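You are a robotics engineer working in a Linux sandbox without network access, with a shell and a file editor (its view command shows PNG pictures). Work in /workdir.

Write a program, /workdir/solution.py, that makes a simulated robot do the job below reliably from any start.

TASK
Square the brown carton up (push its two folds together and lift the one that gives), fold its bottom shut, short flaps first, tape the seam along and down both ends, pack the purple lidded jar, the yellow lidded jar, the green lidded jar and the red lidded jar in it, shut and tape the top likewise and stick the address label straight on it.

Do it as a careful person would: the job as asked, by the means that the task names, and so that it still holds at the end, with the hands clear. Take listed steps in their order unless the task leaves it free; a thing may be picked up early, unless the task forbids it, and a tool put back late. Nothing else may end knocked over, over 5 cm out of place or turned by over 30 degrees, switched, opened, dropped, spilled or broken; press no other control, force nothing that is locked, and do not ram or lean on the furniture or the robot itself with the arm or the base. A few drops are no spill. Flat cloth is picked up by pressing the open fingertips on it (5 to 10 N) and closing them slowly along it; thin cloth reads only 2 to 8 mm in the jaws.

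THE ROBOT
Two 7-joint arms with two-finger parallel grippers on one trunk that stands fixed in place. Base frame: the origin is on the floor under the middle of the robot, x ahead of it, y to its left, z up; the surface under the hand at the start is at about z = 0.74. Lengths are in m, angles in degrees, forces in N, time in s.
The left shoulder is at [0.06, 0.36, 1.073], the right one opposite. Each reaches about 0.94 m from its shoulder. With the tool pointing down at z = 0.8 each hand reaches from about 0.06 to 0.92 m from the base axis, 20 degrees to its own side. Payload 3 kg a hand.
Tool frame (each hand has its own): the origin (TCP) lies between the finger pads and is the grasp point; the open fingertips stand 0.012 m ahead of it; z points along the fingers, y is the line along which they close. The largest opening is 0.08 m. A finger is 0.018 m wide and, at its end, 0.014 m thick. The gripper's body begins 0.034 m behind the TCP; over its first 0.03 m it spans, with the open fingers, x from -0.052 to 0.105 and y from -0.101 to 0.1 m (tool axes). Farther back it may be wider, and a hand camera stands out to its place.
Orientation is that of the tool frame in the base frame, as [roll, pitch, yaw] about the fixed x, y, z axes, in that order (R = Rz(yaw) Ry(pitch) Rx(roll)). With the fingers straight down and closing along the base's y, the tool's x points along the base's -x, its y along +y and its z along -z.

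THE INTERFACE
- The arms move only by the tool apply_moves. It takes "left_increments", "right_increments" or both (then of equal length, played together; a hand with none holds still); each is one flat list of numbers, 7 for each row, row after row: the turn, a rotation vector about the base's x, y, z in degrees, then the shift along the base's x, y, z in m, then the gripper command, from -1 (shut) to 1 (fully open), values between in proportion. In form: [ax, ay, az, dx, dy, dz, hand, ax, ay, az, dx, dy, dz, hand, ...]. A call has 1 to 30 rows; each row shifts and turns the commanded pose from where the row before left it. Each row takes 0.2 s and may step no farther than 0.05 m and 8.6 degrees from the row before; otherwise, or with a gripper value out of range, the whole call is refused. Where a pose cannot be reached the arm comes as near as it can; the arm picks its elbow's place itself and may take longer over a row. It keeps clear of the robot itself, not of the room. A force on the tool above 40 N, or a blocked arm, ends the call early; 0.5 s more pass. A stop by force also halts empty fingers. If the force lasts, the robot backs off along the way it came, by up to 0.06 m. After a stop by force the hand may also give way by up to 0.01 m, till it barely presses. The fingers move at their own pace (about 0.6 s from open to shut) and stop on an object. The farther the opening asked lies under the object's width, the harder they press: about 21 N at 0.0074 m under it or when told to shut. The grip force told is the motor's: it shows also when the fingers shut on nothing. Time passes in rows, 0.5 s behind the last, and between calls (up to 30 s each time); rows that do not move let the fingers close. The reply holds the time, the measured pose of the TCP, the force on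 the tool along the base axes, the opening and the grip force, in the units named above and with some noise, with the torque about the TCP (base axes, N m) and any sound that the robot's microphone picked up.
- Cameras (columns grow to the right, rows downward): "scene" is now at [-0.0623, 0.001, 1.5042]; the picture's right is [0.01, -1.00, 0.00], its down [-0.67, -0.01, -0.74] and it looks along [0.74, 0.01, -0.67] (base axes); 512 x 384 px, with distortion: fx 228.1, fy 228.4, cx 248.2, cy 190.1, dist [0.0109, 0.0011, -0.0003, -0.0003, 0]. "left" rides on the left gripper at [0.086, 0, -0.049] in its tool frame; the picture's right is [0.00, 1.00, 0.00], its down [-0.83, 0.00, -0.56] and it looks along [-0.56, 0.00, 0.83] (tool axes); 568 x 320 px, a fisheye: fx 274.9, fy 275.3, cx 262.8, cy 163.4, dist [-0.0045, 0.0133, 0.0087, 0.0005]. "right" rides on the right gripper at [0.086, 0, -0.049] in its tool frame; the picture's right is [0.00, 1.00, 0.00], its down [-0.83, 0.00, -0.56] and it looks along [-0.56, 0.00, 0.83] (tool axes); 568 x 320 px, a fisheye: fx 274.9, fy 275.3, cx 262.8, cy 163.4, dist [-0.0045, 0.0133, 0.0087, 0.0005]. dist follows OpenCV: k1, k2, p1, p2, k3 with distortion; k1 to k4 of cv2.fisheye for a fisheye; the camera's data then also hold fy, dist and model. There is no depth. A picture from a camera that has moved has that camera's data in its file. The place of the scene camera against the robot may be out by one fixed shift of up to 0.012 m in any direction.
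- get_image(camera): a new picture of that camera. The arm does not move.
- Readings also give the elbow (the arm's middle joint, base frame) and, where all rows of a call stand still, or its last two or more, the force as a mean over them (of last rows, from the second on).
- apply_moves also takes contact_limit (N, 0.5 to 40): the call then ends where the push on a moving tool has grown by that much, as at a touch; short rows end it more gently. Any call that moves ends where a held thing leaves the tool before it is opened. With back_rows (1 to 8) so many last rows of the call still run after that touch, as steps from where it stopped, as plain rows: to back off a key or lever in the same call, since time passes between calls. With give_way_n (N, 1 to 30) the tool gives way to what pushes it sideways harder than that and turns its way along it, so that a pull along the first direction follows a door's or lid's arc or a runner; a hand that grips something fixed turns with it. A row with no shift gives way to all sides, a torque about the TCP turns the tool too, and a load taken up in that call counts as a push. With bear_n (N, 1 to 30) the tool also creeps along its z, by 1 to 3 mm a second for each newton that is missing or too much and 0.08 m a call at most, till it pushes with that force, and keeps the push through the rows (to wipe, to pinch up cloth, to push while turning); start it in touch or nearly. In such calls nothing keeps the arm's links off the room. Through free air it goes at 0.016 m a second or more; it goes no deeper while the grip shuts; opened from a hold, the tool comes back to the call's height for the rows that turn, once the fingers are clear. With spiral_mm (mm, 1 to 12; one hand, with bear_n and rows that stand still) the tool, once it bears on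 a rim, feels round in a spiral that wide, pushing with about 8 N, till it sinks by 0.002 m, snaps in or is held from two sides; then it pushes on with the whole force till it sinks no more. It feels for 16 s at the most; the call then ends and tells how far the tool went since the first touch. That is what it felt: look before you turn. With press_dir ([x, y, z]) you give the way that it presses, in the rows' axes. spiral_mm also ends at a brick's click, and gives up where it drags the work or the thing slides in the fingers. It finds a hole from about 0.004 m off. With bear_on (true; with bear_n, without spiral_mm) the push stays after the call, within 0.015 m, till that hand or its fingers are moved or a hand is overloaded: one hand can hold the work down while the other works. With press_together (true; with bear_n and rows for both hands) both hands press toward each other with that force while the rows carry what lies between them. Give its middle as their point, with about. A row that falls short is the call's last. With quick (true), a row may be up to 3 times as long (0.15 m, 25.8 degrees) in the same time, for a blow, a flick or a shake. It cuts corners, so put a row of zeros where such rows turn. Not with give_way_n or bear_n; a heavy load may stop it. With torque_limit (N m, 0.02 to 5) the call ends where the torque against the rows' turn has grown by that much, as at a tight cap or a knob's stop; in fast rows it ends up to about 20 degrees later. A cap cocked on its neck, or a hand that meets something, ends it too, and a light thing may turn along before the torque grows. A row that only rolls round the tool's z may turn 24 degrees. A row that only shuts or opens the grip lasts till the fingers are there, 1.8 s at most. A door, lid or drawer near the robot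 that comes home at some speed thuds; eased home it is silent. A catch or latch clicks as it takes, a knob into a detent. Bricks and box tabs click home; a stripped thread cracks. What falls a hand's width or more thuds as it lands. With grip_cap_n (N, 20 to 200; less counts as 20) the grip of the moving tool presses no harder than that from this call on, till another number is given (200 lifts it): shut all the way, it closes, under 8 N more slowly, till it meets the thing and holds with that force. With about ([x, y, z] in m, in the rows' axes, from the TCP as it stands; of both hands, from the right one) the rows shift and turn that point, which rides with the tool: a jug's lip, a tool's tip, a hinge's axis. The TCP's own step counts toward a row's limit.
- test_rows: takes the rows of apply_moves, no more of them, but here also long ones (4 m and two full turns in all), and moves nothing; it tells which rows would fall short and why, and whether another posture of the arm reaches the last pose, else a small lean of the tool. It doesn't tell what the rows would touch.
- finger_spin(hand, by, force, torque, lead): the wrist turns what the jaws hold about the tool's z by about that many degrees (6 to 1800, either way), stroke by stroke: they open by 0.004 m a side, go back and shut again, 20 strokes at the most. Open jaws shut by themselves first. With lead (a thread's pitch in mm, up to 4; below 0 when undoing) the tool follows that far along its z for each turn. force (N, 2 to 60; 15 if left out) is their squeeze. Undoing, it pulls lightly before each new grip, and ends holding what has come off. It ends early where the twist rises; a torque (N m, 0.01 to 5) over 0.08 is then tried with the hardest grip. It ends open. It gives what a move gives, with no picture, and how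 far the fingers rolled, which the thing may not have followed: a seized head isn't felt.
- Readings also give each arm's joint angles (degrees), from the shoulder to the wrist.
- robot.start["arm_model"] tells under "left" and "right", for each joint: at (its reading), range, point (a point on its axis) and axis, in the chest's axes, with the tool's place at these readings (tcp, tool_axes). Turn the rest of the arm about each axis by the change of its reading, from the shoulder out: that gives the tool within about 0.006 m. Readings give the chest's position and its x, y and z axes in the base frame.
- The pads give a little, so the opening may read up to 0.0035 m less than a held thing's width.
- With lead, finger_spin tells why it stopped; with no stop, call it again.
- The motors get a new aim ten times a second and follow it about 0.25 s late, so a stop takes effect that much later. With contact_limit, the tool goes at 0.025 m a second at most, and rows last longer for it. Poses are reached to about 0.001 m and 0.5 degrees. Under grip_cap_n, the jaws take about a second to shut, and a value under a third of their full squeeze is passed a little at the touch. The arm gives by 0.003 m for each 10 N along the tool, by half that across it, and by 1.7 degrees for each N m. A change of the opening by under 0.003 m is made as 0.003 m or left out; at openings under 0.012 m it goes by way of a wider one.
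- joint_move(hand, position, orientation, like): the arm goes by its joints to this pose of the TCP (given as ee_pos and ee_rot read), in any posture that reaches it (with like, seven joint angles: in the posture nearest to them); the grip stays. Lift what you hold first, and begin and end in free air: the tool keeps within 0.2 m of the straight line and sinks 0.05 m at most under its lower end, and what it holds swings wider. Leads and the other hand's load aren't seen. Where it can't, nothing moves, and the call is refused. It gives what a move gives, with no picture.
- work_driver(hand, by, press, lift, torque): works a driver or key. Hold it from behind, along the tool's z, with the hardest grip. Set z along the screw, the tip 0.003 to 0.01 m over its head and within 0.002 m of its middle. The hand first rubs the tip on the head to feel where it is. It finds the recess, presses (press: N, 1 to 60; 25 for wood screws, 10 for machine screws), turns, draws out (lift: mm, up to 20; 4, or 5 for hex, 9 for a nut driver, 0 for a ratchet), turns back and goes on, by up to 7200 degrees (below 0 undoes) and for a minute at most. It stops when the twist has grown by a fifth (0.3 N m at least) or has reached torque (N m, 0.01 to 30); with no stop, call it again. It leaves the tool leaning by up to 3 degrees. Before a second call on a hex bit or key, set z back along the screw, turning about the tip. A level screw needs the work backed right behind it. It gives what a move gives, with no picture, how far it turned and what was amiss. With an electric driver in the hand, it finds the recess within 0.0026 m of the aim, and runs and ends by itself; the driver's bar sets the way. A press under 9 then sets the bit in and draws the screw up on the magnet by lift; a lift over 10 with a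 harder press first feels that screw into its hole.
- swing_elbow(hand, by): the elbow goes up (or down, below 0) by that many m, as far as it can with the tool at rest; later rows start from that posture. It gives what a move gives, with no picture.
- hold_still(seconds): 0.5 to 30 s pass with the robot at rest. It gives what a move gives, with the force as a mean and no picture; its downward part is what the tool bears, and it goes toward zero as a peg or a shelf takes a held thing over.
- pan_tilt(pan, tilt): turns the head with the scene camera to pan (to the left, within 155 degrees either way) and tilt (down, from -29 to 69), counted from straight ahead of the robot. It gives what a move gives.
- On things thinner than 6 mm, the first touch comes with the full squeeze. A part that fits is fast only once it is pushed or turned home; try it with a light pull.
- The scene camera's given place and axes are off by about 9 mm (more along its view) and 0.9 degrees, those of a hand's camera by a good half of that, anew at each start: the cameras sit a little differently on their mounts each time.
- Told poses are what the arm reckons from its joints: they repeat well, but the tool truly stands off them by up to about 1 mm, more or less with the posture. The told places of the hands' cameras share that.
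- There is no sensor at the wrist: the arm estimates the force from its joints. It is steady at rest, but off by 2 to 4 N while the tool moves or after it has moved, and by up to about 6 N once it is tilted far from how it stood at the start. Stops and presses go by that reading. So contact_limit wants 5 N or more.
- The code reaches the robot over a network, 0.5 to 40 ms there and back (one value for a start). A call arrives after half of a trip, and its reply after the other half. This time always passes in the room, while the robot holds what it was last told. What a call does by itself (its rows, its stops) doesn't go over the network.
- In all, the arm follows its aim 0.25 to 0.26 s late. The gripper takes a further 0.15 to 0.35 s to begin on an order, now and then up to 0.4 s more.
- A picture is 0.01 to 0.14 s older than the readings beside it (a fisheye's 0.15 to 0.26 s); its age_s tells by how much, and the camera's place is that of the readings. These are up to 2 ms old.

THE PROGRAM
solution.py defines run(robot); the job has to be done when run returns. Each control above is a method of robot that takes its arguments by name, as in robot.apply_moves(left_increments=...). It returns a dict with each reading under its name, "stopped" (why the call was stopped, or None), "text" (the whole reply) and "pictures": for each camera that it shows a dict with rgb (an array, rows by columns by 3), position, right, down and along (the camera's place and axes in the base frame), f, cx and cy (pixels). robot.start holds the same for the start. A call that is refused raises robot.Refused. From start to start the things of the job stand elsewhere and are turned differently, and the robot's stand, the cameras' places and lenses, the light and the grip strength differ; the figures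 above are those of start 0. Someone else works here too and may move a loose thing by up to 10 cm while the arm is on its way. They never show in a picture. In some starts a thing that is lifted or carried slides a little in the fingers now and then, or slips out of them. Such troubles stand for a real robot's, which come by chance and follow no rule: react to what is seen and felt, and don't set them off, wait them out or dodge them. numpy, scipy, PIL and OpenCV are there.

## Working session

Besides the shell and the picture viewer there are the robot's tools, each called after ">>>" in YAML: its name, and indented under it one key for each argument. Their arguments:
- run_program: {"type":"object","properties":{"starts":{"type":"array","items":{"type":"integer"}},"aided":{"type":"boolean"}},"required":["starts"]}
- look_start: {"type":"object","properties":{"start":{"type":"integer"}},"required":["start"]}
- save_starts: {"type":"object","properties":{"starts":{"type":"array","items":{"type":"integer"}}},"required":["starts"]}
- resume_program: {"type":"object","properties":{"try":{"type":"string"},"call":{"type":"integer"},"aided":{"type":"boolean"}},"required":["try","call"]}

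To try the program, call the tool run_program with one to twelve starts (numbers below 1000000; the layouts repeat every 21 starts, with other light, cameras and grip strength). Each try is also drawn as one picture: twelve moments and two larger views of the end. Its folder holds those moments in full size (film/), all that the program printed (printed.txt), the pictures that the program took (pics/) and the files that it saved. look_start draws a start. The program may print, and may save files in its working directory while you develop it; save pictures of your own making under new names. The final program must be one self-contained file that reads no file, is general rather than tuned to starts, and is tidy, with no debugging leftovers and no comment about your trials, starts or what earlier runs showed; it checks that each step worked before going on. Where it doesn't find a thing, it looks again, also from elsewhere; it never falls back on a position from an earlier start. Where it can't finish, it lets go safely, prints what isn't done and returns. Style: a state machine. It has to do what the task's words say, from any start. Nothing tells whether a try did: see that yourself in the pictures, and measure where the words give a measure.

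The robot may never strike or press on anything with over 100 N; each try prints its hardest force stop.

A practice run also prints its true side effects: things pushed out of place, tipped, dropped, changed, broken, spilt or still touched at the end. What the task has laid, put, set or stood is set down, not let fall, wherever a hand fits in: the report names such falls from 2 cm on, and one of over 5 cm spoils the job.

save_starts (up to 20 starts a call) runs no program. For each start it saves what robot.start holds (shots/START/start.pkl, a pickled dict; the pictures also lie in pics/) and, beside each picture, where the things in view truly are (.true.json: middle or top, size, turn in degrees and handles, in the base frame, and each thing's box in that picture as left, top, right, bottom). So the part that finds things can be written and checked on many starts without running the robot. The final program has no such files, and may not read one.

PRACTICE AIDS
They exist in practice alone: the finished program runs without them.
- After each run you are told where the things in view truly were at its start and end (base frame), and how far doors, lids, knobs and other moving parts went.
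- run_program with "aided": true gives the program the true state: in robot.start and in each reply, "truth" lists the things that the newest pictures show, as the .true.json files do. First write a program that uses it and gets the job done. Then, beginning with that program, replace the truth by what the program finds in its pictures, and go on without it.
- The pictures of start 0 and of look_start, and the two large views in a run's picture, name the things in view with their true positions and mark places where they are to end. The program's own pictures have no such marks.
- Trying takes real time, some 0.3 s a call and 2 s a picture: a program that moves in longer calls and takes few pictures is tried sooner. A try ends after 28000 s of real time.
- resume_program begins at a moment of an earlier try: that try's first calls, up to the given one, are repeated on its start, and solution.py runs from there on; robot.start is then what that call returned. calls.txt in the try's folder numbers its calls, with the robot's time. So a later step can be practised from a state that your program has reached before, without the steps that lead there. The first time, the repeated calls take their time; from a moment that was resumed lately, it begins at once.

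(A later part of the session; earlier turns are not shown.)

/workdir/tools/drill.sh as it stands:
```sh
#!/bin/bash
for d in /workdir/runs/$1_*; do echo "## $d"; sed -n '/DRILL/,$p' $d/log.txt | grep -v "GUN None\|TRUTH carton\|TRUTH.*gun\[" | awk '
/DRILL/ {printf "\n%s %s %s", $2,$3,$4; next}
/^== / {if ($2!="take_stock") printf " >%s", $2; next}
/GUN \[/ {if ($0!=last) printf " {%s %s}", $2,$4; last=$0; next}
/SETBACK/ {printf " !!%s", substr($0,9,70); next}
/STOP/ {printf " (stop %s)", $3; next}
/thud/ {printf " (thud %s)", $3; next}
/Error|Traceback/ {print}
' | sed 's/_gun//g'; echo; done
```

>>> run_program:
  starts: [0,15,4,9]
  aided: true

```text
start 0: the program ran to its end; ended at 703 s after 405 calls; force stops 0; side effects: none; picture: runs/071_start0/film.png
truly, at the start (base frame, m): brown carton middle [0.713, 0.023, 0.742], turned -82.0 degrees; purple lidded jar middle [0.771, 0.291, 0.782], turned -103.0 degrees; brown carton inside top [0.669, 0.017, 0.813], turned -82.0 degrees; yellow lidded jar middle [0.763, 0.201, 0.782], turned -85.0 degrees; green lidded jar middle [0.857, 0.283, 0.782], turned -90.0 degrees; red lidded jar middle [0.849, 0.193, 0.782], turned -107.0 degrees; address label middle [0.826, -0.281, 0.815], turned -85.0 degrees; brown carton back bottom flap middle [0.646, -0.127, 0.751], turned to 0.0 degrees (shut 90.0, open 0.0); brown carton back wall middle [0.732, -0.115, 0.751], turned to 178.0 degrees (shut 90.0, open 0.0); label feeder middle [0.852, -0.278, 0.777], turned -85.0 degrees; brown carton back top flap middle [0.817, -0.104, 0.751], turned to 0.0 degrees (shut 90.0, open 0.0); brown carton front bottom flap middle [0.627, 0.012, 0.742], turned to 0.0 degrees (shut 90.0, open 0.0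); red tape gun middle [0.762, -0.451, 0.769], turned 14.0 degrees; brown carton left bottom flap middle [0.628, 0.037, 0.748], turned to 0.0 degrees (shut 90.0, open 0.0)
truly, at the end (base frame, m): purple lidded jar middle [0.771, 0.291, 0.782], turned -103.0 degrees; brown carton inside top [0.691, 0.051, 0.813], turned -97.0 degrees; yellow lidded jar middle [0.763, 0.201, 0.782], turned -85.0 degrees; green lidded jar middle [0.857, 0.283, 0.782], turned -90.0 degrees; red lidded jar middle [0.849, 0.193, 0.782], turned -107.0 degrees; address label middle [0.826, -0.281, 0.815], turned -85.0 degrees; red tape gun middle [0.6, -0.406, 0.781], turned -4.0 degrees; brown carton back bottom flap middle [0.633, -0.083, 0.75], turned to 0.2 degrees (shut 90.0, open 0.0); brown carton left bottom flap middle [0.656, 0.081, 0.748], turned to 0.0 degrees (shut 90.0, open 0.0); brown carton front bottom flap middle [0.649, 0.056, 0.742], turned to 0.0 degrees (shut 90.0, open 0.0); brown carton back wall middle [0.718, -0.093, 0.751], turned to 178.0 degrees (shut 90.0, open 0.0); parcel board middle [0.81, 0.242, 0.745], turned -95.0 degrees; label feeder middle [0.852, -0.278, 0.777], turned -85.0 degrees; brown carton left wall middle [0.738, 0.071, 0.748], turned to 2.0 degrees (shut 90.0, open 0.0)
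truly, parts that move: brown carton back bottom flap turns from 90 (shut) to 0 (open) degrees: 0 at the start, 0 to 0.2 on the way, 0.2 at the end; brown carton back wall turns from 90 (shut) to 0 (open) degrees: 178 at the start, 178 to 178 on the way, 178 at the end; brown carton back top flap turns from 90 (shut) to 0 (open) degrees: 0 at the start, 0 to 0 on the way, 0 at the end; brown carton front bottom flap turns from 90 (shut) to 0 (open) degrees: 0 at the start, 0 to 0 on the way, 0 at the end; brown carton left bottom flap turns from 90 (shut) to 0 (open) degrees: 0 at the start, 0 to 0 on the way, 0 at the end; brown carton left wall turns from 90 (shut) to 0 (open) degrees: 2 at the start, 2 to 2 on the way, 2 at the end; brown carton left top flap turns from 90 (shut) to 0 (open) degrees: 0 at the start, 0 to 0 on the way, 0 at the end; brown carton right wall turns from 90 (shut) to 0 (open) degrees: 2 at the start, 2 to 2 on the way, 2 at the end
Setback in bring_gun: stopped in row 4 (right hand): the held thing left the tool; the commanded pose is now the measured one
Setback in bring_gun: stopped in row 3 (right hand): the held thing left the tool; the commanded pose is now the measured one
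Setback in take_stock: the right hand fell short of its aim
Setback in seize_gun: the tape gun is not to be seen
Setback in seize_gun: the tape gun is not to be seen
Setback in seize_gun: the tape gun is not to be seen
Setback in seize_gun: the tape gun is not to be seen
Setback in seize_gun: the tape gun is not to be seen
Setback in seize_gun: the tape gun is not to be seen
Not done: shutting and taping the bottom; packing the purple jar; packing the yellow jar; packing the green jar; packing the red jar; shutting and taping the top; putting the tape gun back; sticking the label on straight

start 15: the program ran to its end; ended at 388 s after 244 calls; force stops 0; side effects: tape gun on the floor; picture: runs/071_start15/film.png
truly, at the start (base frame, m): brown carton middle [0.723, 0.021, 0.742], turned -97.0 degrees; purple lidded jar middle [0.756, 0.284, 0.782], turned -88.0 degrees; brown carton inside top [0.678, 0.027, 0.813], turned -97.0 degrees; yellow lidded jar middle [0.772, 0.195, 0.782], turned -70.0 degrees; green lidded jar middle [0.84, 0.3, 0.782], turned -75.0 degrees; red lidded jar middle [0.857, 0.211, 0.782], turned -92.0 degrees; address label middle [0.852, -0.296, 0.815], turned -89.0 degrees; brown carton back bottom flap middle [0.619, -0.106, 0.751], turned to 0.0 degrees (shut 90.0, open 0.0); brown carton back wall middle [0.704, -0.117, 0.751], turned to 178.0 degrees (shut 90.0, open 0.0); brown carton front bottom flap middle [0.637, 0.033, 0.742], turned to 0.0 degrees (shut 90.0, open 0.0); brown carton back top flap middle [0.79, -0.129, 0.751], turned to 0.0 degrees (shut 90.0, open 0.0); brown carton left bottom flap middle [0.644, 0.057, 0.748], turned to 0.0 degrees (shut 90.0, open 0.0); parcel board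 middle [0.806, 0.248, 0.745], turned -80.0 degrees; brown carton left wall middle [0.726, 0.046, 0.748], turned to 2.0 degrees (shut 90.0, open 0.0); brown carton front top flap middle [0.808, 0.01, 0.742], turned to 0.0 degrees (shut 90.0, open 0.0); brown carton left top flap middle [0.808, 0.036, 0.748], turned to 0.0 degrees (shut 90.0, open 0.0)
truly, at the end (base frame, m): brown carton middle [0.723, 0.021, 0.742], turned -97.0 degrees; purple lidded jar middle [0.756, 0.284, 0.782], turned -88.0 degrees; brown carton inside top [0.678, 0.027, 0.813], turned -97.0 degrees; yellow lidded jar middle [0.772, 0.195, 0.782], turned -70.0 degrees; green lidded jar middle [0.84, 0.3, 0.782], turned -75.0 degrees; red lidded jar middle [0.857, 0.211, 0.782], turned -92.0 degrees; address label middle [0.852, -0.296, 0.815], turned -89.0 degrees; brown carton back bottom flap middle [0.619, -0.106, 0.751], turned to 0.0 degrees (shut 90.0, open 0.0); brown carton back wall middle [0.704, -0.117, 0.751], turned to 178.0 degrees (shut 90.0, open 0.0); brown carton left bottom flap middle [0.644, 0.057, 0.748], turned to 0.0 degrees (shut 90.0, open 0.0); parcel board middle [0.806, 0.248, 0.745], turned -80.0 degrees; brown carton front bottom flap middle [0.637, 0.033, 0.742], turned to 0.0 degrees (shut 90.0, open 0.0); brown carton back top flap middle [0.79, -0.129, 0.751], turned to 0.0 degrees (shut 90.0, open 0.0); brown carton left wall middle [0.726, 0.046, 0.748], turned to 2.0 degrees (shut 90.0, open 0.0)
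truly, parts that move: brown carton back bottom flap turns from 90 (shut) to 0 (open) degrees: 0 at the start, 0 to 0 on the way, 0 at the end; brown carton back wall turns from 90 (shut) to 0 (open) degrees: 178 at the start, 178 to 178 on the way, 178 at the end; brown carton front bottom flap turns from 90 (shut) to 0 (open) degrees: 0 at the start, 0 to 0 on the way, 0 at the end; brown carton back top flap turns from 90 (shut) to 0 (open) degrees: 0 at the start, 0 to 0 on the way, 0 at the end; brown carton left bottom flap turns from 90 (shut) to 0 (open) degrees: 0 at the start, 0 to 0 on the way, 0 at the end; brown carton left wall turns from 90 (shut) to 0 (open) degrees: 2 at the start, 2 to 2 on the way, 2 at the end; brown carton front top flap turns from 90 (shut) to 0 (open) degrees: 0 at the start, 0 to 0 on the way, 0 at the end; brown carton left top flap turns from 90 (shut) to 0 (open) degrees: 0 at the start, 0 to 0 on the way, 0 at the end
Setback in seize_gun: the tape gun is not to be seen
Setback in seize_gun: the tape gun is not to be seen
Setback in seize_gun: the tape gun is not to be seen
Setback in seize_gun: the tape gun is not to be seen
Setback in seize_gun: the tape gun is not to be seen
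Setback in seize_gun: the tape gun is not to be seen
Not done: shutting and taping the bottom; packing the purple jar; packing the yellow jar; packing the green jar; packing the red jar; shutting and taping the top; putting the tape gun back; sticking the label on straight

start 4: the program ran to its end; ended at 1159 s after 582 calls; force stops 0; side effects: none; picture: runs/071_start4/film.png
truly, at the start (base frame, m): purple lidded jar middle [0.756, 0.294, 0.782], turned -98.0 degrees; brown carton inside top [0.667, 0.041, 0.813], turned -99.0 degrees; yellow lidded jar middle [0.756, 0.204, 0.782], turned -80.0 degrees; green lidded jar middle [0.842, 0.293, 0.782], turned -85.0 degrees; red lidded jar middle [0.842, 0.203, 0.782], turned -102.0 degrees; address label middle [0.828, -0.273, 0.815], turned -88.0 degrees; brown carton back bottom flap middle [0.604, -0.091, 0.751], turned to 0.0 degrees (shut 90.0, open 0.0); brown carton back wall middle [0.69, -0.104, 0.751], turned to 178.0 degrees (shut 90.0, open 0.0); brown carton back top flap middle [0.775, -0.118, 0.751], turned to 0.0 degrees (shut 90.0, open 0.0); brown carton front bottom flap middle [0.626, 0.047, 0.742], turned to 0.0 degrees (shut 90.0, open 0.0); brown carton left bottom flap middle [0.634, 0.071, 0.748], turned to 0.0 degrees (shut 90.0, open 0.0); brown carton left wall middle [0.715, 0.059, 0.748], turned to 2.0 degrees (shut 90.0, open 0.0); label feeder middle [0.854, -0.272, 0.777], turned -88.0 degrees; brown carton front top flap middle [0.797, 0.02, 0.742], turned to 0.0 degrees (shut 90.0, open 0.0); brown carton left top flap middle [0.797, 0.046, 0.748], turned to 0.0 degrees (shut 90.0, open 0.0); red tape gun middle [0.75, -0.452, 0.769], turned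 12.0 degrees
truly, at the end (base frame, m): brown carton middle [0.713, 0.036, 0.742], turned -100.0 degrees; purple lidded jar middle [0.756, 0.294, 0.782], turned -98.0 degrees; brown carton inside top [0.669, 0.043, 0.813], turned -100.0 degrees; yellow lidded jar middle [0.756, 0.204, 0.782], turned -80.0 degrees; green lidded jar middle [0.842, 0.293, 0.782], turned -85.0 degrees; red lidded jar middle [0.842, 0.203, 0.782], turned -102.0 degrees; address label middle [0.828, -0.273, 0.815], turned -88.0 degrees; red tape gun middle [0.753, -0.454, 0.769], turned 12.0 degrees; label feeder middle [0.854, -0.272, 0.777], turned -88.0 degrees; brown carton left bottom flap middle [0.636, 0.075, 0.748], turned to 0.2 degrees (shut 90.0, open 0.0); brown carton right wall middle [0.684, -0.127, 0.744], turned to 2.0 degrees (shut 90.0, open 0.0); brown carton right bottom flap middle [0.603, -0.113, 0.744], turned to 0.1 degrees (shut 90.0, open 0.0); brown carton front bottom flap middle [0.628, 0.051, 0.742], turned to 0.1 degrees (shut 90.0, open 0.0); brown carton right top flap middle [0.765, -0.141, 0.744], turned to 0.3 degrees (shut 90.0, open 0.0); brown carton back wall middle [0.689, -0.102, 0.751], turned to 178.0 degrees (shut 90.0, open 0.0); parcel board middle [0.799, 0.249, 0.745], turned -90.0 degrees
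truly, parts that move: brown carton back bottom flap turns from 90 (shut) to 0 (open) degrees: 0 at the start, 0 to 0.1 on the way, 0.1 at the end; brown carton back wall turns from 90 (shut) to 0 (open) degrees: 178 at the start, 178 to 178 on the way, 178 at the end; brown carton back top flap turns from 90 (shut) to 0 (open) degrees: 0 at the start, 0 to 0.1 on the way, 0.1 at the end; brown carton front bottom flap turns from 90 (shut) to 0 (open) degrees: 0 at the start, 0 to 0.3 on the way, 0.1 at the end; brown carton left bottom flap turns from 90 (shut) to 0 (open) degrees: 0 at the start, 0 to 0.2 on the way, 0.2 at the end; brown carton left wall turns from 90 (shut) to 0 (open) degrees: 2 at the start, 2 to 2 on the way, 2 at the end; brown carton front top flap turns from 90 (shut) to 0 (open) degrees: 0 at the start, 0 to 0.2 on the way, 0.1 at the end; brown carton left top flap turns from 90 (shut) to 0 (open) degrees: 0 at the start, 0 to 0 on the way, 0 at the end
Setback in take_stock: the right hand fell short of its aim
Setback in take_stock: the right hand fell short of its aim
Setback in take_stock: the right hand fell short of its aim
Setback in take_stock: the right hand fell short of its aim
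Setback in take_stock: the right hand fell short of its aim

start 9: the program ran to its end; ended at 400 s after 245 calls; force stops 0; side effects: tape gun on the floor; picture: runs/071_start9/film.png
truly, at the start (base frame, m): brown carton middle [0.727, 0.029, 0.742], turned -88.0 degrees; purple lidded jar middle [0.76, 0.312, 0.782], turned -96.0 degrees; brown carton inside top [0.683, 0.028, 0.813], turned -88.0 degrees; yellow lidded jar middle [0.763, 0.222, 0.782], turned -78.0 degrees; green lidded jar middle [0.846, 0.315, 0.782], turned -83.0 degrees; red lidded jar middle [0.849, 0.225, 0.782], turned -100.0 degrees; address label middle [0.818, -0.289, 0.815], turned -99.0 degrees; brown carton back bottom flap middle [0.646, -0.114, 0.751], turned to 0.0 degrees (shut 90.0, open 0.0); brown carton back wall middle [0.732, -0.111, 0.751], turned to 178.0 degrees (shut 90.0, open 0.0); brown carton front bottom flap middle [0.641, 0.026, 0.742], turned to 0.0 degrees (shut 90.0, open 0.0); brown carton left bottom flap middle [0.644, 0.051, 0.748], turned to 0.0 degrees (shut 90.0, open 0.0); brown carton left wall middle [0.726, 0.054, 0.748], turned to 2.0 degrees (shut 90.0, open 0.0); brown carton back top flap middle [0.819, -0.108, 0.751], turned to 0.0 degrees (shut 90.0, open 0.0); parcel board middle [0.804, 0.269, 0.745], turned -88.0 degrees; label feeder middle [0.844, -0.293, 0.777], turned -99.0 degrees
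truly, at the end (base frame, m): brown carton middle [0.727, 0.029, 0.742], turned -88.0 degrees; purple lidded jar middle [0.76, 0.312, 0.782], turned -96.0 degrees; brown carton inside top [0.683, 0.028, 0.813], turned -88.0 degrees; yellow lidded jar middle [0.763, 0.222, 0.782], turned -78.0 degrees; green lidded jar middle [0.846, 0.315, 0.782], turned -83.0 degrees; red lidded jar middle [0.849, 0.225, 0.782], turned -100.0 degrees; address label middle [0.819, -0.29, 0.815], turned -98.0 degrees; brown carton back bottom flap middle [0.646, -0.114, 0.751], turned to 0.0 degrees (shut 90.0, open 0.0); brown carton left bottom flap middle [0.644, 0.051, 0.748], turned to 0.0 degrees (shut 90.0, open 0.0); brown carton back wall middle [0.732, -0.111, 0.751], turned to 178.0 degrees (shut 90.0, open 0.0); parcel board middle [0.804, 0.269, 0.745], turned -88.0 degrees; label feeder middle [0.845, -0.293, 0.777], turned -98.0 degrees; brown carton front bottom flap middle [0.641, 0.026, 0.742], turned to 0.0 degrees (shut 90.0, open 0.0); brown carton left wall middle [0.726, 0.054, 0.748], turned to 2.0 degrees (shut 90.0, open 0.0)
truly, parts that move: brown carton back bottom flap turns from 90 (shut) to 0 (open) degrees: 0 at the start, 0 to 0 on the way, 0 at the end; brown carton back wall turns from 90 (shut) to 0 (open) degrees: 178 at the start, 178 to 178 on the way, 178 at the end; brown carton front bottom flap turns from 90 (shut) to 0 (open) degrees: 0 at the start, 0 to 0 on the way, 0 at the end; brown carton left bottom flap turns from 90 (shut) to 0 (open) degrees: 0 at the start, 0 to 0 on the way, 0 at the end; brown carton left wall turns from 90 (shut) to 0 (open) degrees: 2 at the start, 2 to 2 on the way, 2 at the end; brown carton back top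 flap turns from 90 (shut) to 0 (open) degrees: 0 at the start, 0 to 0 on the way, 0 at the end; brown carton left top flap turns from 90 (shut) to 0 (open) degrees: 0 at the start, 0 to 0 on the way, 0 at the end; brown carton right bottom flap turns from 90 (shut) to 0 (open) degrees: -0 at the start, -0 to -0 on the way, -0 at the end
Setback in seize_gun: the tape gun is not to be seen
Setback in seize_gun: the tape gun is not to be seen
Setback in seize_gun: the tape gun is not to be seen
Setback in seize_gun: the tape gun is not to be seen
Setback in seize_gun: the tape gun is not to be seen
Setback in seize_gun: the tape gun is not to be seen
Not done: shutting and taping the bottom; packing the purple jar; packing the yellow jar; packing the green jar; packing the red jar; shutting and taping the top; putting the tape gun back; sticking the label on straight
```

```bash
cd /workdir; tools/drill.sh 071 | cut -c1-900; grep -h "GUNTRUTH\|RANDOM" runs/071_start15/log.txt runs/071_start9/log.txt  runs/071_start0/log.txt| cut -c1-150
```

```text
## /workdir/runs/071_start0

('caught', 0.097)  >return >trail (stop set_down:954) >seize {[696,-502,769] [0,0,0]} >bring (stop bring:1466) !!bring stopped in row 4 (right hand): the held thing left the tool; >recover >seize {[653,-509,769] [12,0,0]} >bring (stop set_down:954) >seize {[681,-489,769] [13,0,0]} {[682,-489,769] [13,0,0]}
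('flip',)   >flip >trail >seize {[686,-489,759] [0,-3,179]} >flip >trail >seize {[683,-499,769] [0,0,0]} >bring (stop set_down:954) >seize {[683,-490,769] [13,0,0]} {[683,-490,769] [13,0,0]}
('drop', 0, 10, >seize {[635,-570,757] [16,-7,91]} >bring >seize {[682,-509,769] [17,0,0]} {[682,-509,769] [17,0,0]}
('drop', 0, 10, >seize {[578,-145,771] [-45,-21,273]} >bring (stop set_down:954) >seize {[647,-498,769] [18,0,0]} >bring (stop bring:1466) !!bring stopped in row 3 (right hand): the held thing left the tool; >recover >seize {[676,-575,769] [36,0,0]} >bring (stop set_down:954) >seize {[681,-488,769] [13,0,0]}
('random',)   !!take_stock the right hand fell short of its aim >recover >seize !!seize the tape gun is not to be seen >recover >seize !!seize the tape gun is not to be seen >recover >seize !!seize the tape gun is not to be seen >recover >seize !!seize the tape gun is not to be seen >recover >seize !!seize the tape gun is not to be seen >recover >seize !!seize the tape gun is not to be seen >recover >give_up
## /workdir/runs/071_start15

('caught', 0.097)  >return >trail >seize {[690,-463,769] [-2,0,0]} >bring >seize {[665,-461,769] [0,0,0]} {[665,-461,769] [0,0,0]}
('flip',)   >flip >trail >seize {[661,-453,760] [0,-4,180]} >flip >trail >seize {[666,-462,769] [0,0,0]} {[666,-462,769] [0,0,0]}
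('drop', 0, 10, (thud withdraw:922) >seize !!seize the tape gun is not to be seen >recover >seize !!seize the tape gun is not to be seen >recover >seize !!seize the tape gun is not to be seen >recover >seize !!seize the tape gun is not to be seen >recover >seize !!seize the tape gun is not to be seen >recover >seize !!seize the tape gun is not to be seen >recover >seize >give_up
## /workdir/runs/071_start4

('caught', 0.097)  >return >trail >seize {[686,-498,769] [0,0,0]} >bring (stop set_down:954) >seize {[668,-487,769] [11,0,0]} {[668,-487,769] [11,0,0]}
('flip',)   >flip >trail >seize {[672,-495,759] [1,-4,181]} >flip >trail >seize {[674,-498,769] [0,0,0]} >bring >seize {[668,-490,769] [12,0,0]} {[668,-490,769] [12,0,0]}
('drop', 0, 10, >seize {[643,-570,757] [17,-7,91]} >bring >seize {[667,-508,769] [14,0,0]} {[667,-508,769] [14,0,0]}
('drop', 0, 10, >seize {[691,-379,905] [-40,49,271]} >bring (stop set_down:954) >seize {[631,-506,769] [19,0,0]} >bring >seize {[667,-489,769] [11,0,0]} {[667,-489,769] [11,0,0]}
('random',)   !!take_stock the right hand fell short of its aim >recover >return >seize {[667,-487,769] [11,0,0]} {[667,-487,769] [11,0,0]}
('random',)   (thud take_stock:1991) !!take_stock the right hand fell short of its aim >recover >seize {[655,-220,769] [-98,0,0]} >bring (stop set_down:954) >seize {[668,-488,769] [11,0,0]} {[668,-488,769] [12,0,0]}
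('random',)   (thud take_stock:1991) >seize {[816,-284,859] [-106,26,208]} >bring >seize {[664,-484,761] [12,-4,181]} >flip >trail >seize {[674,-498,769] [0,0,0]} >bring >seize {[668,-490,769] [11,0,0]} {[668,-490,769] [11,0,0]}
('random',)   (thud take_stock:1991) !!take_stock the right hand fell short of its aim >recover >seize {[695,-217,769] [-58,0,181]} >bring >seize {[665,-485,756] [12,-5,181]} >flip >trail >seize {[670,-498,769] [0,0,0]} >bring >seize {[669,-489,769] [11,0,0]} {[669,-489,769] [11,0,0]}
('random',)   !!take_stock the right hand fell short of its aim >recover >return >seize {[669,-488,769] [12,0,0]}
('random',)   !!take_stock the right hand fell short of its aim >recover >seize {[707,-246,770] [-54,0,181]} >bring >seize {[661,-482,760] [12,-5,181]} >flip >trail >seize {[671,-498,769] [0,0,0]} >bring >seize {[669,-489,769] [11,0,0]}
## /workdir/runs/071_start9

('caught', 0.097)  >return >trail >seize {[681,-468,769] [0,0,0]} >bring >seize {[662,-458,769] [9,0,0]} {[662,-458,769] [9,0,0]}
('flip',)   >flip >trail >seize {[667,-461,755] [0,-5,181]} >flip >trail >seize {[660,-467,769] [0,0,0]} {[661,-467,769] [0,0,0]}
('drop', 0, 10, (thud withdraw:922) >seize !!seize the tape gun is not to be seen >recover >seize !!seize the tape gun is not to be seen >recover >seize !!seize the tape gun is not to be seen >recover >seize !!seize the tape gun is not to be seen >recover >seize !!seize the tape gun is not to be seen >recover >seize !!seize the tape gun is not to be seen >recover >seize >give_up
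   GUNTRUTH hanging fresh [672, -250, 988] [653, -271, 1079] 84.0 104
   GUNTRUTH dropped stale [700, -548, 1023] [613, -584, 1033] 21.0 85
   GUNTRUTH hanging fresh [674, -239, 996] [654, -267, 1085] 84.0 108
   GUNTRUTH dropped stale [698, -551, 1025] [609, -585, 1035] 20.0 84
   GUNTRUTH hanging fresh [671, -254, 986] [653, -267, 1079] 86.0 99
   GUNTRUTH dropped fresh [719, -546, 786] [632, -572, 758] 16.0 90
   GUNTRUTH dropped fresh [641, -212, 789] [576, -145, 772] -46.0 90
   RANDOM [-8.87, 59.29, 14.96, 0.69, -0.44] 0.04
```

```bash
cd /workdir; wc -l src/*.py; cat src/a_base.py
```

```text
Run 057: long replays on start 0 can diverge (random slips). Label pinch at pitch 42 w/ raise 20mm OK (use swing like=(-50,57,58,108,-135,25,10)).
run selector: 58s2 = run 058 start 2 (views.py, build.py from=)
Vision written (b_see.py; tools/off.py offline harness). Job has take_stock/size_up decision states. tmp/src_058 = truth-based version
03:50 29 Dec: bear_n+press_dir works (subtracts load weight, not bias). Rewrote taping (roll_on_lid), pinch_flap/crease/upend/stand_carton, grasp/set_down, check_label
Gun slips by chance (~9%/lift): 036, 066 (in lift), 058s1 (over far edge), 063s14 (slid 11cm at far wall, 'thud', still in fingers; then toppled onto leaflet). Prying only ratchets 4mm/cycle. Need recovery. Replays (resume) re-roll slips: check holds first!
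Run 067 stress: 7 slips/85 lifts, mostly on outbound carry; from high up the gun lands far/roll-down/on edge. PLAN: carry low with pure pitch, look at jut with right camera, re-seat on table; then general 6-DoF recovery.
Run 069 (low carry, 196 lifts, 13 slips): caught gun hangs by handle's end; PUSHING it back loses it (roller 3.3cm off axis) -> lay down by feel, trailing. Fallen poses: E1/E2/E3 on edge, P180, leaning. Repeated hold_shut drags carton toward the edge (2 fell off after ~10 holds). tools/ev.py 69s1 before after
  299 src/a_base.py
  527 src/b_see.py
  830 src/c_job.py
  272 src/dev.py
 1928 total
"""Erects a flat carton, tapes its bottom, packs four jars, tapes its top and labels it."""
import collections
import contextlib
import functools
import itertools
import math

import cv2
import numpy as np
from scipy.optimize import least_squares
from scipy.spatial.transform import Rotation

# ---------------------------------------------------------------- geometry

X, Y, Z = np.eye(3)
HANDS = ("left", "right")
SIDE = {"left": 1, "right": -1}
OPEN, SHUT = 1.0, -1.0

TABLE = 0.74            # height of the table top
TIP = 0.012             # the fingertips stand this far ahead of the TCP
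FINGER_HALF = 0.009     # half the width of a finger
FINGER_THICK = 0.014
WRIST = 0.207           # from the TCP to the wrist
UPRIGHT_REACH = 0.788   # from the shoulder, with the fingers straight down
SHOULDER = {h: np.array([0.06, SIDE[h] * 0.36, 1.073]) for h in HANDS}


def vec(*values):
    return np.array(values, float)


def unit(v):
    return np.asarray(v, float) / np.linalg.norm(v)


def sind(angle):
    return math.sin(math.radians(angle))


def cosd(angle):
    return math.cos(math.radians(angle))


def rot(axis, angle):
    return Rotation.from_rotvec(unit(axis) * math.radians(angle)).as_matrix()


def heading(angle):
    return vec(cosd(angle), sind(angle), 0)


def level(point, z):
    return vec(point[0], point[1], z)


def frame(z, x):
    """Tool orientation with the fingers along z and the camera toward x."""
    z = unit(z)
    x = unit(x - z * np.dot(x, z))
    return np.column_stack([x, np.cross(z, x), z])


def leaning(outward, lean):
    """Fingers down, with the hand leaning to the side that its camera is on."""
    return frame(-Z * cosd(lean) - outward * sind(lean), outward)


def between(a, b, share):
    return (1 - share) * np.asarray(a, float) + share * np.asarray(b, float)


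def of(hand, value):
    """A hand's value out of a pair for left and right, or the one value that both share."""
    return value if np.isscalar(value) else value[HANDS.index(hand)]


def opening(gap):
    """The gripper command for a gap between the fingers."""
    return gap / 0.04 - 1


DOWN = frame(-Z, -X)


class Setback(Exception):
    """A step did not have its effect."""


# ---------------------------------------------------------------- arms


class Arms:
    """Moves the hands through waypoints (position, orientation, grip); None keeps a value."""

    def __init__(self, robot):
        self.robot = robot
        self.reading = dict(robot.start)
        self.aim = {h: self.pose(h) for h in HANDS}
        self.grip = {h: float(np.clip(opening(self.gap(h)), SHUT, OPEN)) for h in HANDS}
        self.sounds = []

    def pose(self, hand):
        turn = Rotation.from_euler("xyz", self.reading[hand + "_ee_rot"], degrees=True)
        return vec(*self.reading[hand + "_ee_pos"]), turn.as_matrix()

    def force(self, hand):
        return vec(*self.reading[hand + "_wrist_force"])

    def torque(self, hand):
        return vec(*self.reading[hand + "_wrist_torque"])

    def gap(self, hand):
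        return self.reading[hand + "_finger_gap"]

    def holds(self, hand, width):
        return self.grip[hand] == SHUT and -min(0.005, width / 2) < self.gap(hand) - width < 0.012

    def call(self, control, **arguments):
        try:
            reply = getattr(self.robot, control)(**arguments)
        except self.robot.Refused as refusal:
            raise Setback(str(refusal)) from refusal
        self.reading.update(reply)
        self.sounds += [line for line in reply["text"].splitlines() if line.startswith("heard")]
        return reply

    def heard(self, sound):
        return any(sound in line for line in self.sounds)

    def wait(self, seconds):
        self.call("hold_still", seconds=seconds)

    def go(self, left=None, right=None, step=0.04, turn=7.0, **options):
        """Returns True if the hands got through, False if a contact stopped them."""
        paths = {h: [w] if isinstance(w, tuple) else w for h, w in zip(HANDS, (left, right)) if w}
        rows, ends = self._rows(paths, step, turn)
        count = len(next(iter(rows.values())))
        for first in range(0, count, 30):
            part = {h + "_increments": np.ravel(rows[h][first:first + 30]).tolist() for h in rows}
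            reply = self.call("apply_moves", **part, **options)
            short = [h for h in rows for line in reply["text"].splitlines()
                     if line.startswith(h) and "reach" in line]
            for h in rows:
                self.grip[h] = rows[h][min(first + 30, count) - 1][6]
            if reply["stopped"] or short:
                for h in rows:
                    self.aim[h] = self.pose(h)
                if reply["stopped"] and "contact_limit" in options:
                    return False
                raise Setback(reply["stopped"] or f"the {short[0]} hand fell short of its aim")
        for h in rows:
            self.aim[h] = ends[h][:2]
        return True

    def _rows(self, paths, step, turn):
        rows = {h: [] for h in paths}
        now = {h: (*self.aim[h], self.grip[h]) for h in paths}
        for i in range(max(map(len, paths.values()))):
            legs, count = {}, 1
            for h, path in paths.items():
                given = (path[i] if i < len(path) else ()) + (None,) * 3
                goal = tuple(old if new is None else new for old, new in zip(now[h], given))
                shift = goal[0] - now[h][0]
                spin = Rotation.from_matrix(goal[1] @ now[h][1].T).as_rotvec(degrees=True)
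                count = max(count, math.ceil(np.linalg.norm(shift) / step - 1e-6),
                            math.ceil(np.linalg.norm(spin) / turn - 1e-6))
                legs[h], now[h] = (spin, shift), goal
            for h, (spin, shift) in legs.items():
                rows[h] += [[*(spin / count), *(shift / count), float(now[h][2])]] * count
        return rows, now

    def move(self, hand, path, **options):
        return self.go(**{hand: path}, **options)

    def both(self, path_of, **options):
        return self.go(**{h: path_of(h) for h in HANDS}, **options)

    def shifted(self, hand, by):
        return (self.aim[hand][0] + by,)

    def bear_down(self, hand, path, force, **options):
        """Follows the path at whatever height keeps up the push."""
        self.move(hand, path, bear_n=force, press_dir=[0, 0, -1], **options)
        position, tool = self.aim[hand]
        self.aim[hand] = (level(position, self.pose(hand)[0][2]), tool)

    def set_grip(self, hand, grip):
        self.move(hand, [(None, None, grip)] * 4)

    def swing(self, hand, position, orientation, like):
        """Goes by the joints, into the posture nearest to `like`."""
        angles = Rotation.from_matrix(orientation).as_euler("xyz", degrees=True)
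        reply = self.call("joint_move", hand=hand, position=position.tolist(),
                          orientation=angles.tolist(), like=list(like))
        self.aim[hand] = self.pose(hand) if reply["stopped"] else (position, orientation)
        if reply["stopped"]:
            raise Setback(reply["stopped"])


# ---------------------------------------------------------------- the things

CARD = 0.0036           # thickness of the board
HALF_LENGTH = 0.0968    # from the carton's middle to a short flap's hinge
HALF_WIDTH = 0.0718     # from the carton's middle to a long flap's hinge
WALL = 0.101
FLAP = 0.07
FLAPS = ("left", "right", "near", "far")
SPLAYED, FOLDED = -40, 25     # flaps that rest beyond these angles count as bent out or in
LONG_FLAP = {"left": "left", "right": "right"}      # the flaps that each hand works
SHORT_FLAP = {"left": "near", "right": "far"}


class Flat:
    """The carton on its side; the middle of its lowest long wall is at `middle`."""

    def __init__(self, middle, yaw, angle=2.0):
        self.middle, self.yaw, self.angle = level(middle, 0), yaw, angle
        self.turn = rot(Z, yaw)

    def at(self, x, y, z):
        """x runs along the tube from the bottom flaps to the top flaps, y toward the left fold."""
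        return self.middle + self.turn @ vec(x, y, z)


class Carton:
    """The standing carton: u runs along its seam, away from the robot, and v to the left of it."""

    def __init__(self, middle, yaw, upright, skew=0.0, flaps=None, shut=False):
        self.yaw, self.upright, self.skew, self.shut = yaw, upright, skew, shut
        self.lid = level(middle, TABLE + WALL + CARD + (0 if upright else 0.0687))
        self.u, self.v = heading(yaw), heading(yaw + 90)
        self.flaps = flaps or dict.fromkeys(FLAPS, 0.0)

    def at(self, u, v, z):
        """A point measured from the middle of the shut upper face."""
        return self.lid + u * self.u + v * self.v + z * Z

    def locate(self, point):
        return (point - self.lid) @ self.u, (point - self.lid) @ self.v

    def contains(self, point):
        return all(np.abs(self.locate(point)) < (HALF_LENGTH, HALF_WIDTH))

    def hinge(self, flap):
        """The middle of an upper flap's hinge, and the way outward from its wall."""
        outward = {"left": self.v, "right": -self.v, "far": self.u, "near": -self.u}[flap]
        if flap in ("left", "right"):
            return self.lid + HALF_WIDTH * outward - CARD / 2 * Z, outward
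        return self.lid + HALF_LENGTH * outward - 1.5 * CARD * Z, outward

    def on_flap(self, flap, angle, radius, face, lean, clear=0.0):
        """Fingertip on the outer (+1) or inner (-1) face of a flap; angles count inward from upright."""
        hinge, outward = self.hinge(flap)
        along = cosd(angle) * Z - sind(angle) * outward
        normal = cosd(angle) * outward + sind(angle) * Z
        tool = leaning(outward, lean)
        return hinge + radius * along + face * (0.011 + clear) * normal - 0.003 * tool[:, 2], tool

    def at_rim(self, flap, angle, lap, lean):
        """The finger's side against the free edge of a splayed flap, its tip `lap` below that edge."""
        hinge, outward = self.hinge(flap)
        tool = leaning(outward, lean)
        rim = hinge + FLAP * (cosd(angle) * Z - sind(angle) * outward)
        return rim + (FINGER_HALF + 0.0015) * tool[:, 0] + (lap - TIP) * tool[:, 2], tool


class Gun:
    """The tape gun, placed by its handle's middle; x runs to its nose, and z is up while it lies on its plate."""

    def __init__(self, handle, yaw, pitch=0.0, roll=0.0):
        self.handle, self.pitch, self.roll = handle, pitch, roll
        self.yaw = (yaw + 145) % 360 - 145      # counted the way round that the wrist can follow
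        self.turn = rot(Z, yaw) @ rot(Y, pitch) @ rot(X, roll)
        self.quarters = (round(roll / 90) + 1) % 4 - 1      # 0: on its plate, 2: on its roll, else on edge

    def at(self, point):
        return self.handle + self.turn @ point

    def near(self, other, distance, angle):
        return (np.linalg.norm(self.at(GUN_HOLD) - other.at(GUN_HOLD)) < distance
                and abs(self.yaw - other.yaw) < angle)


GUN_HOLD = vec(0.043, 0, -0.003)       # points of the tape gun
GUN_WAIST = vec(0.012, 0, 0)
GUN_TAIL = vec(-0.043, 0, 0)
GUN_ROLL = vec(0.1265, 0.028, 0)
GUN_ROLLER = vec(0.232, -0.033, 0)
GUN_NOSE = vec(0.2445, -0.033, -0.029)
GUN_PLATE = vec(*[(x, y, -0.028) for x, y in ((0.054, 0.039), (0.159, 0.039), (0.239, -0.032), (0.234, -0.041),
                                              (0.157, -0.027), (0.054, -0.017), (0.054, 0.039))])
ROLL_RADIUS, ROLLER_RADIUS = 0.054, 0.0125
HANDLE = vec(0.12, 0.022, 0.034)
GUN_WEIGHT = 3.7
LID_RADIUS, JAR_HEIGHT = 0.025, 0.064
BOARD_TOP, FEEDER_TOP = TABLE + 0.01, TABLE + 0.075
JARS = ("purple", "yellow", "green", "red")
LABEL_LENGTH, LABEL_WIDTH = 0.114, 0.076
```

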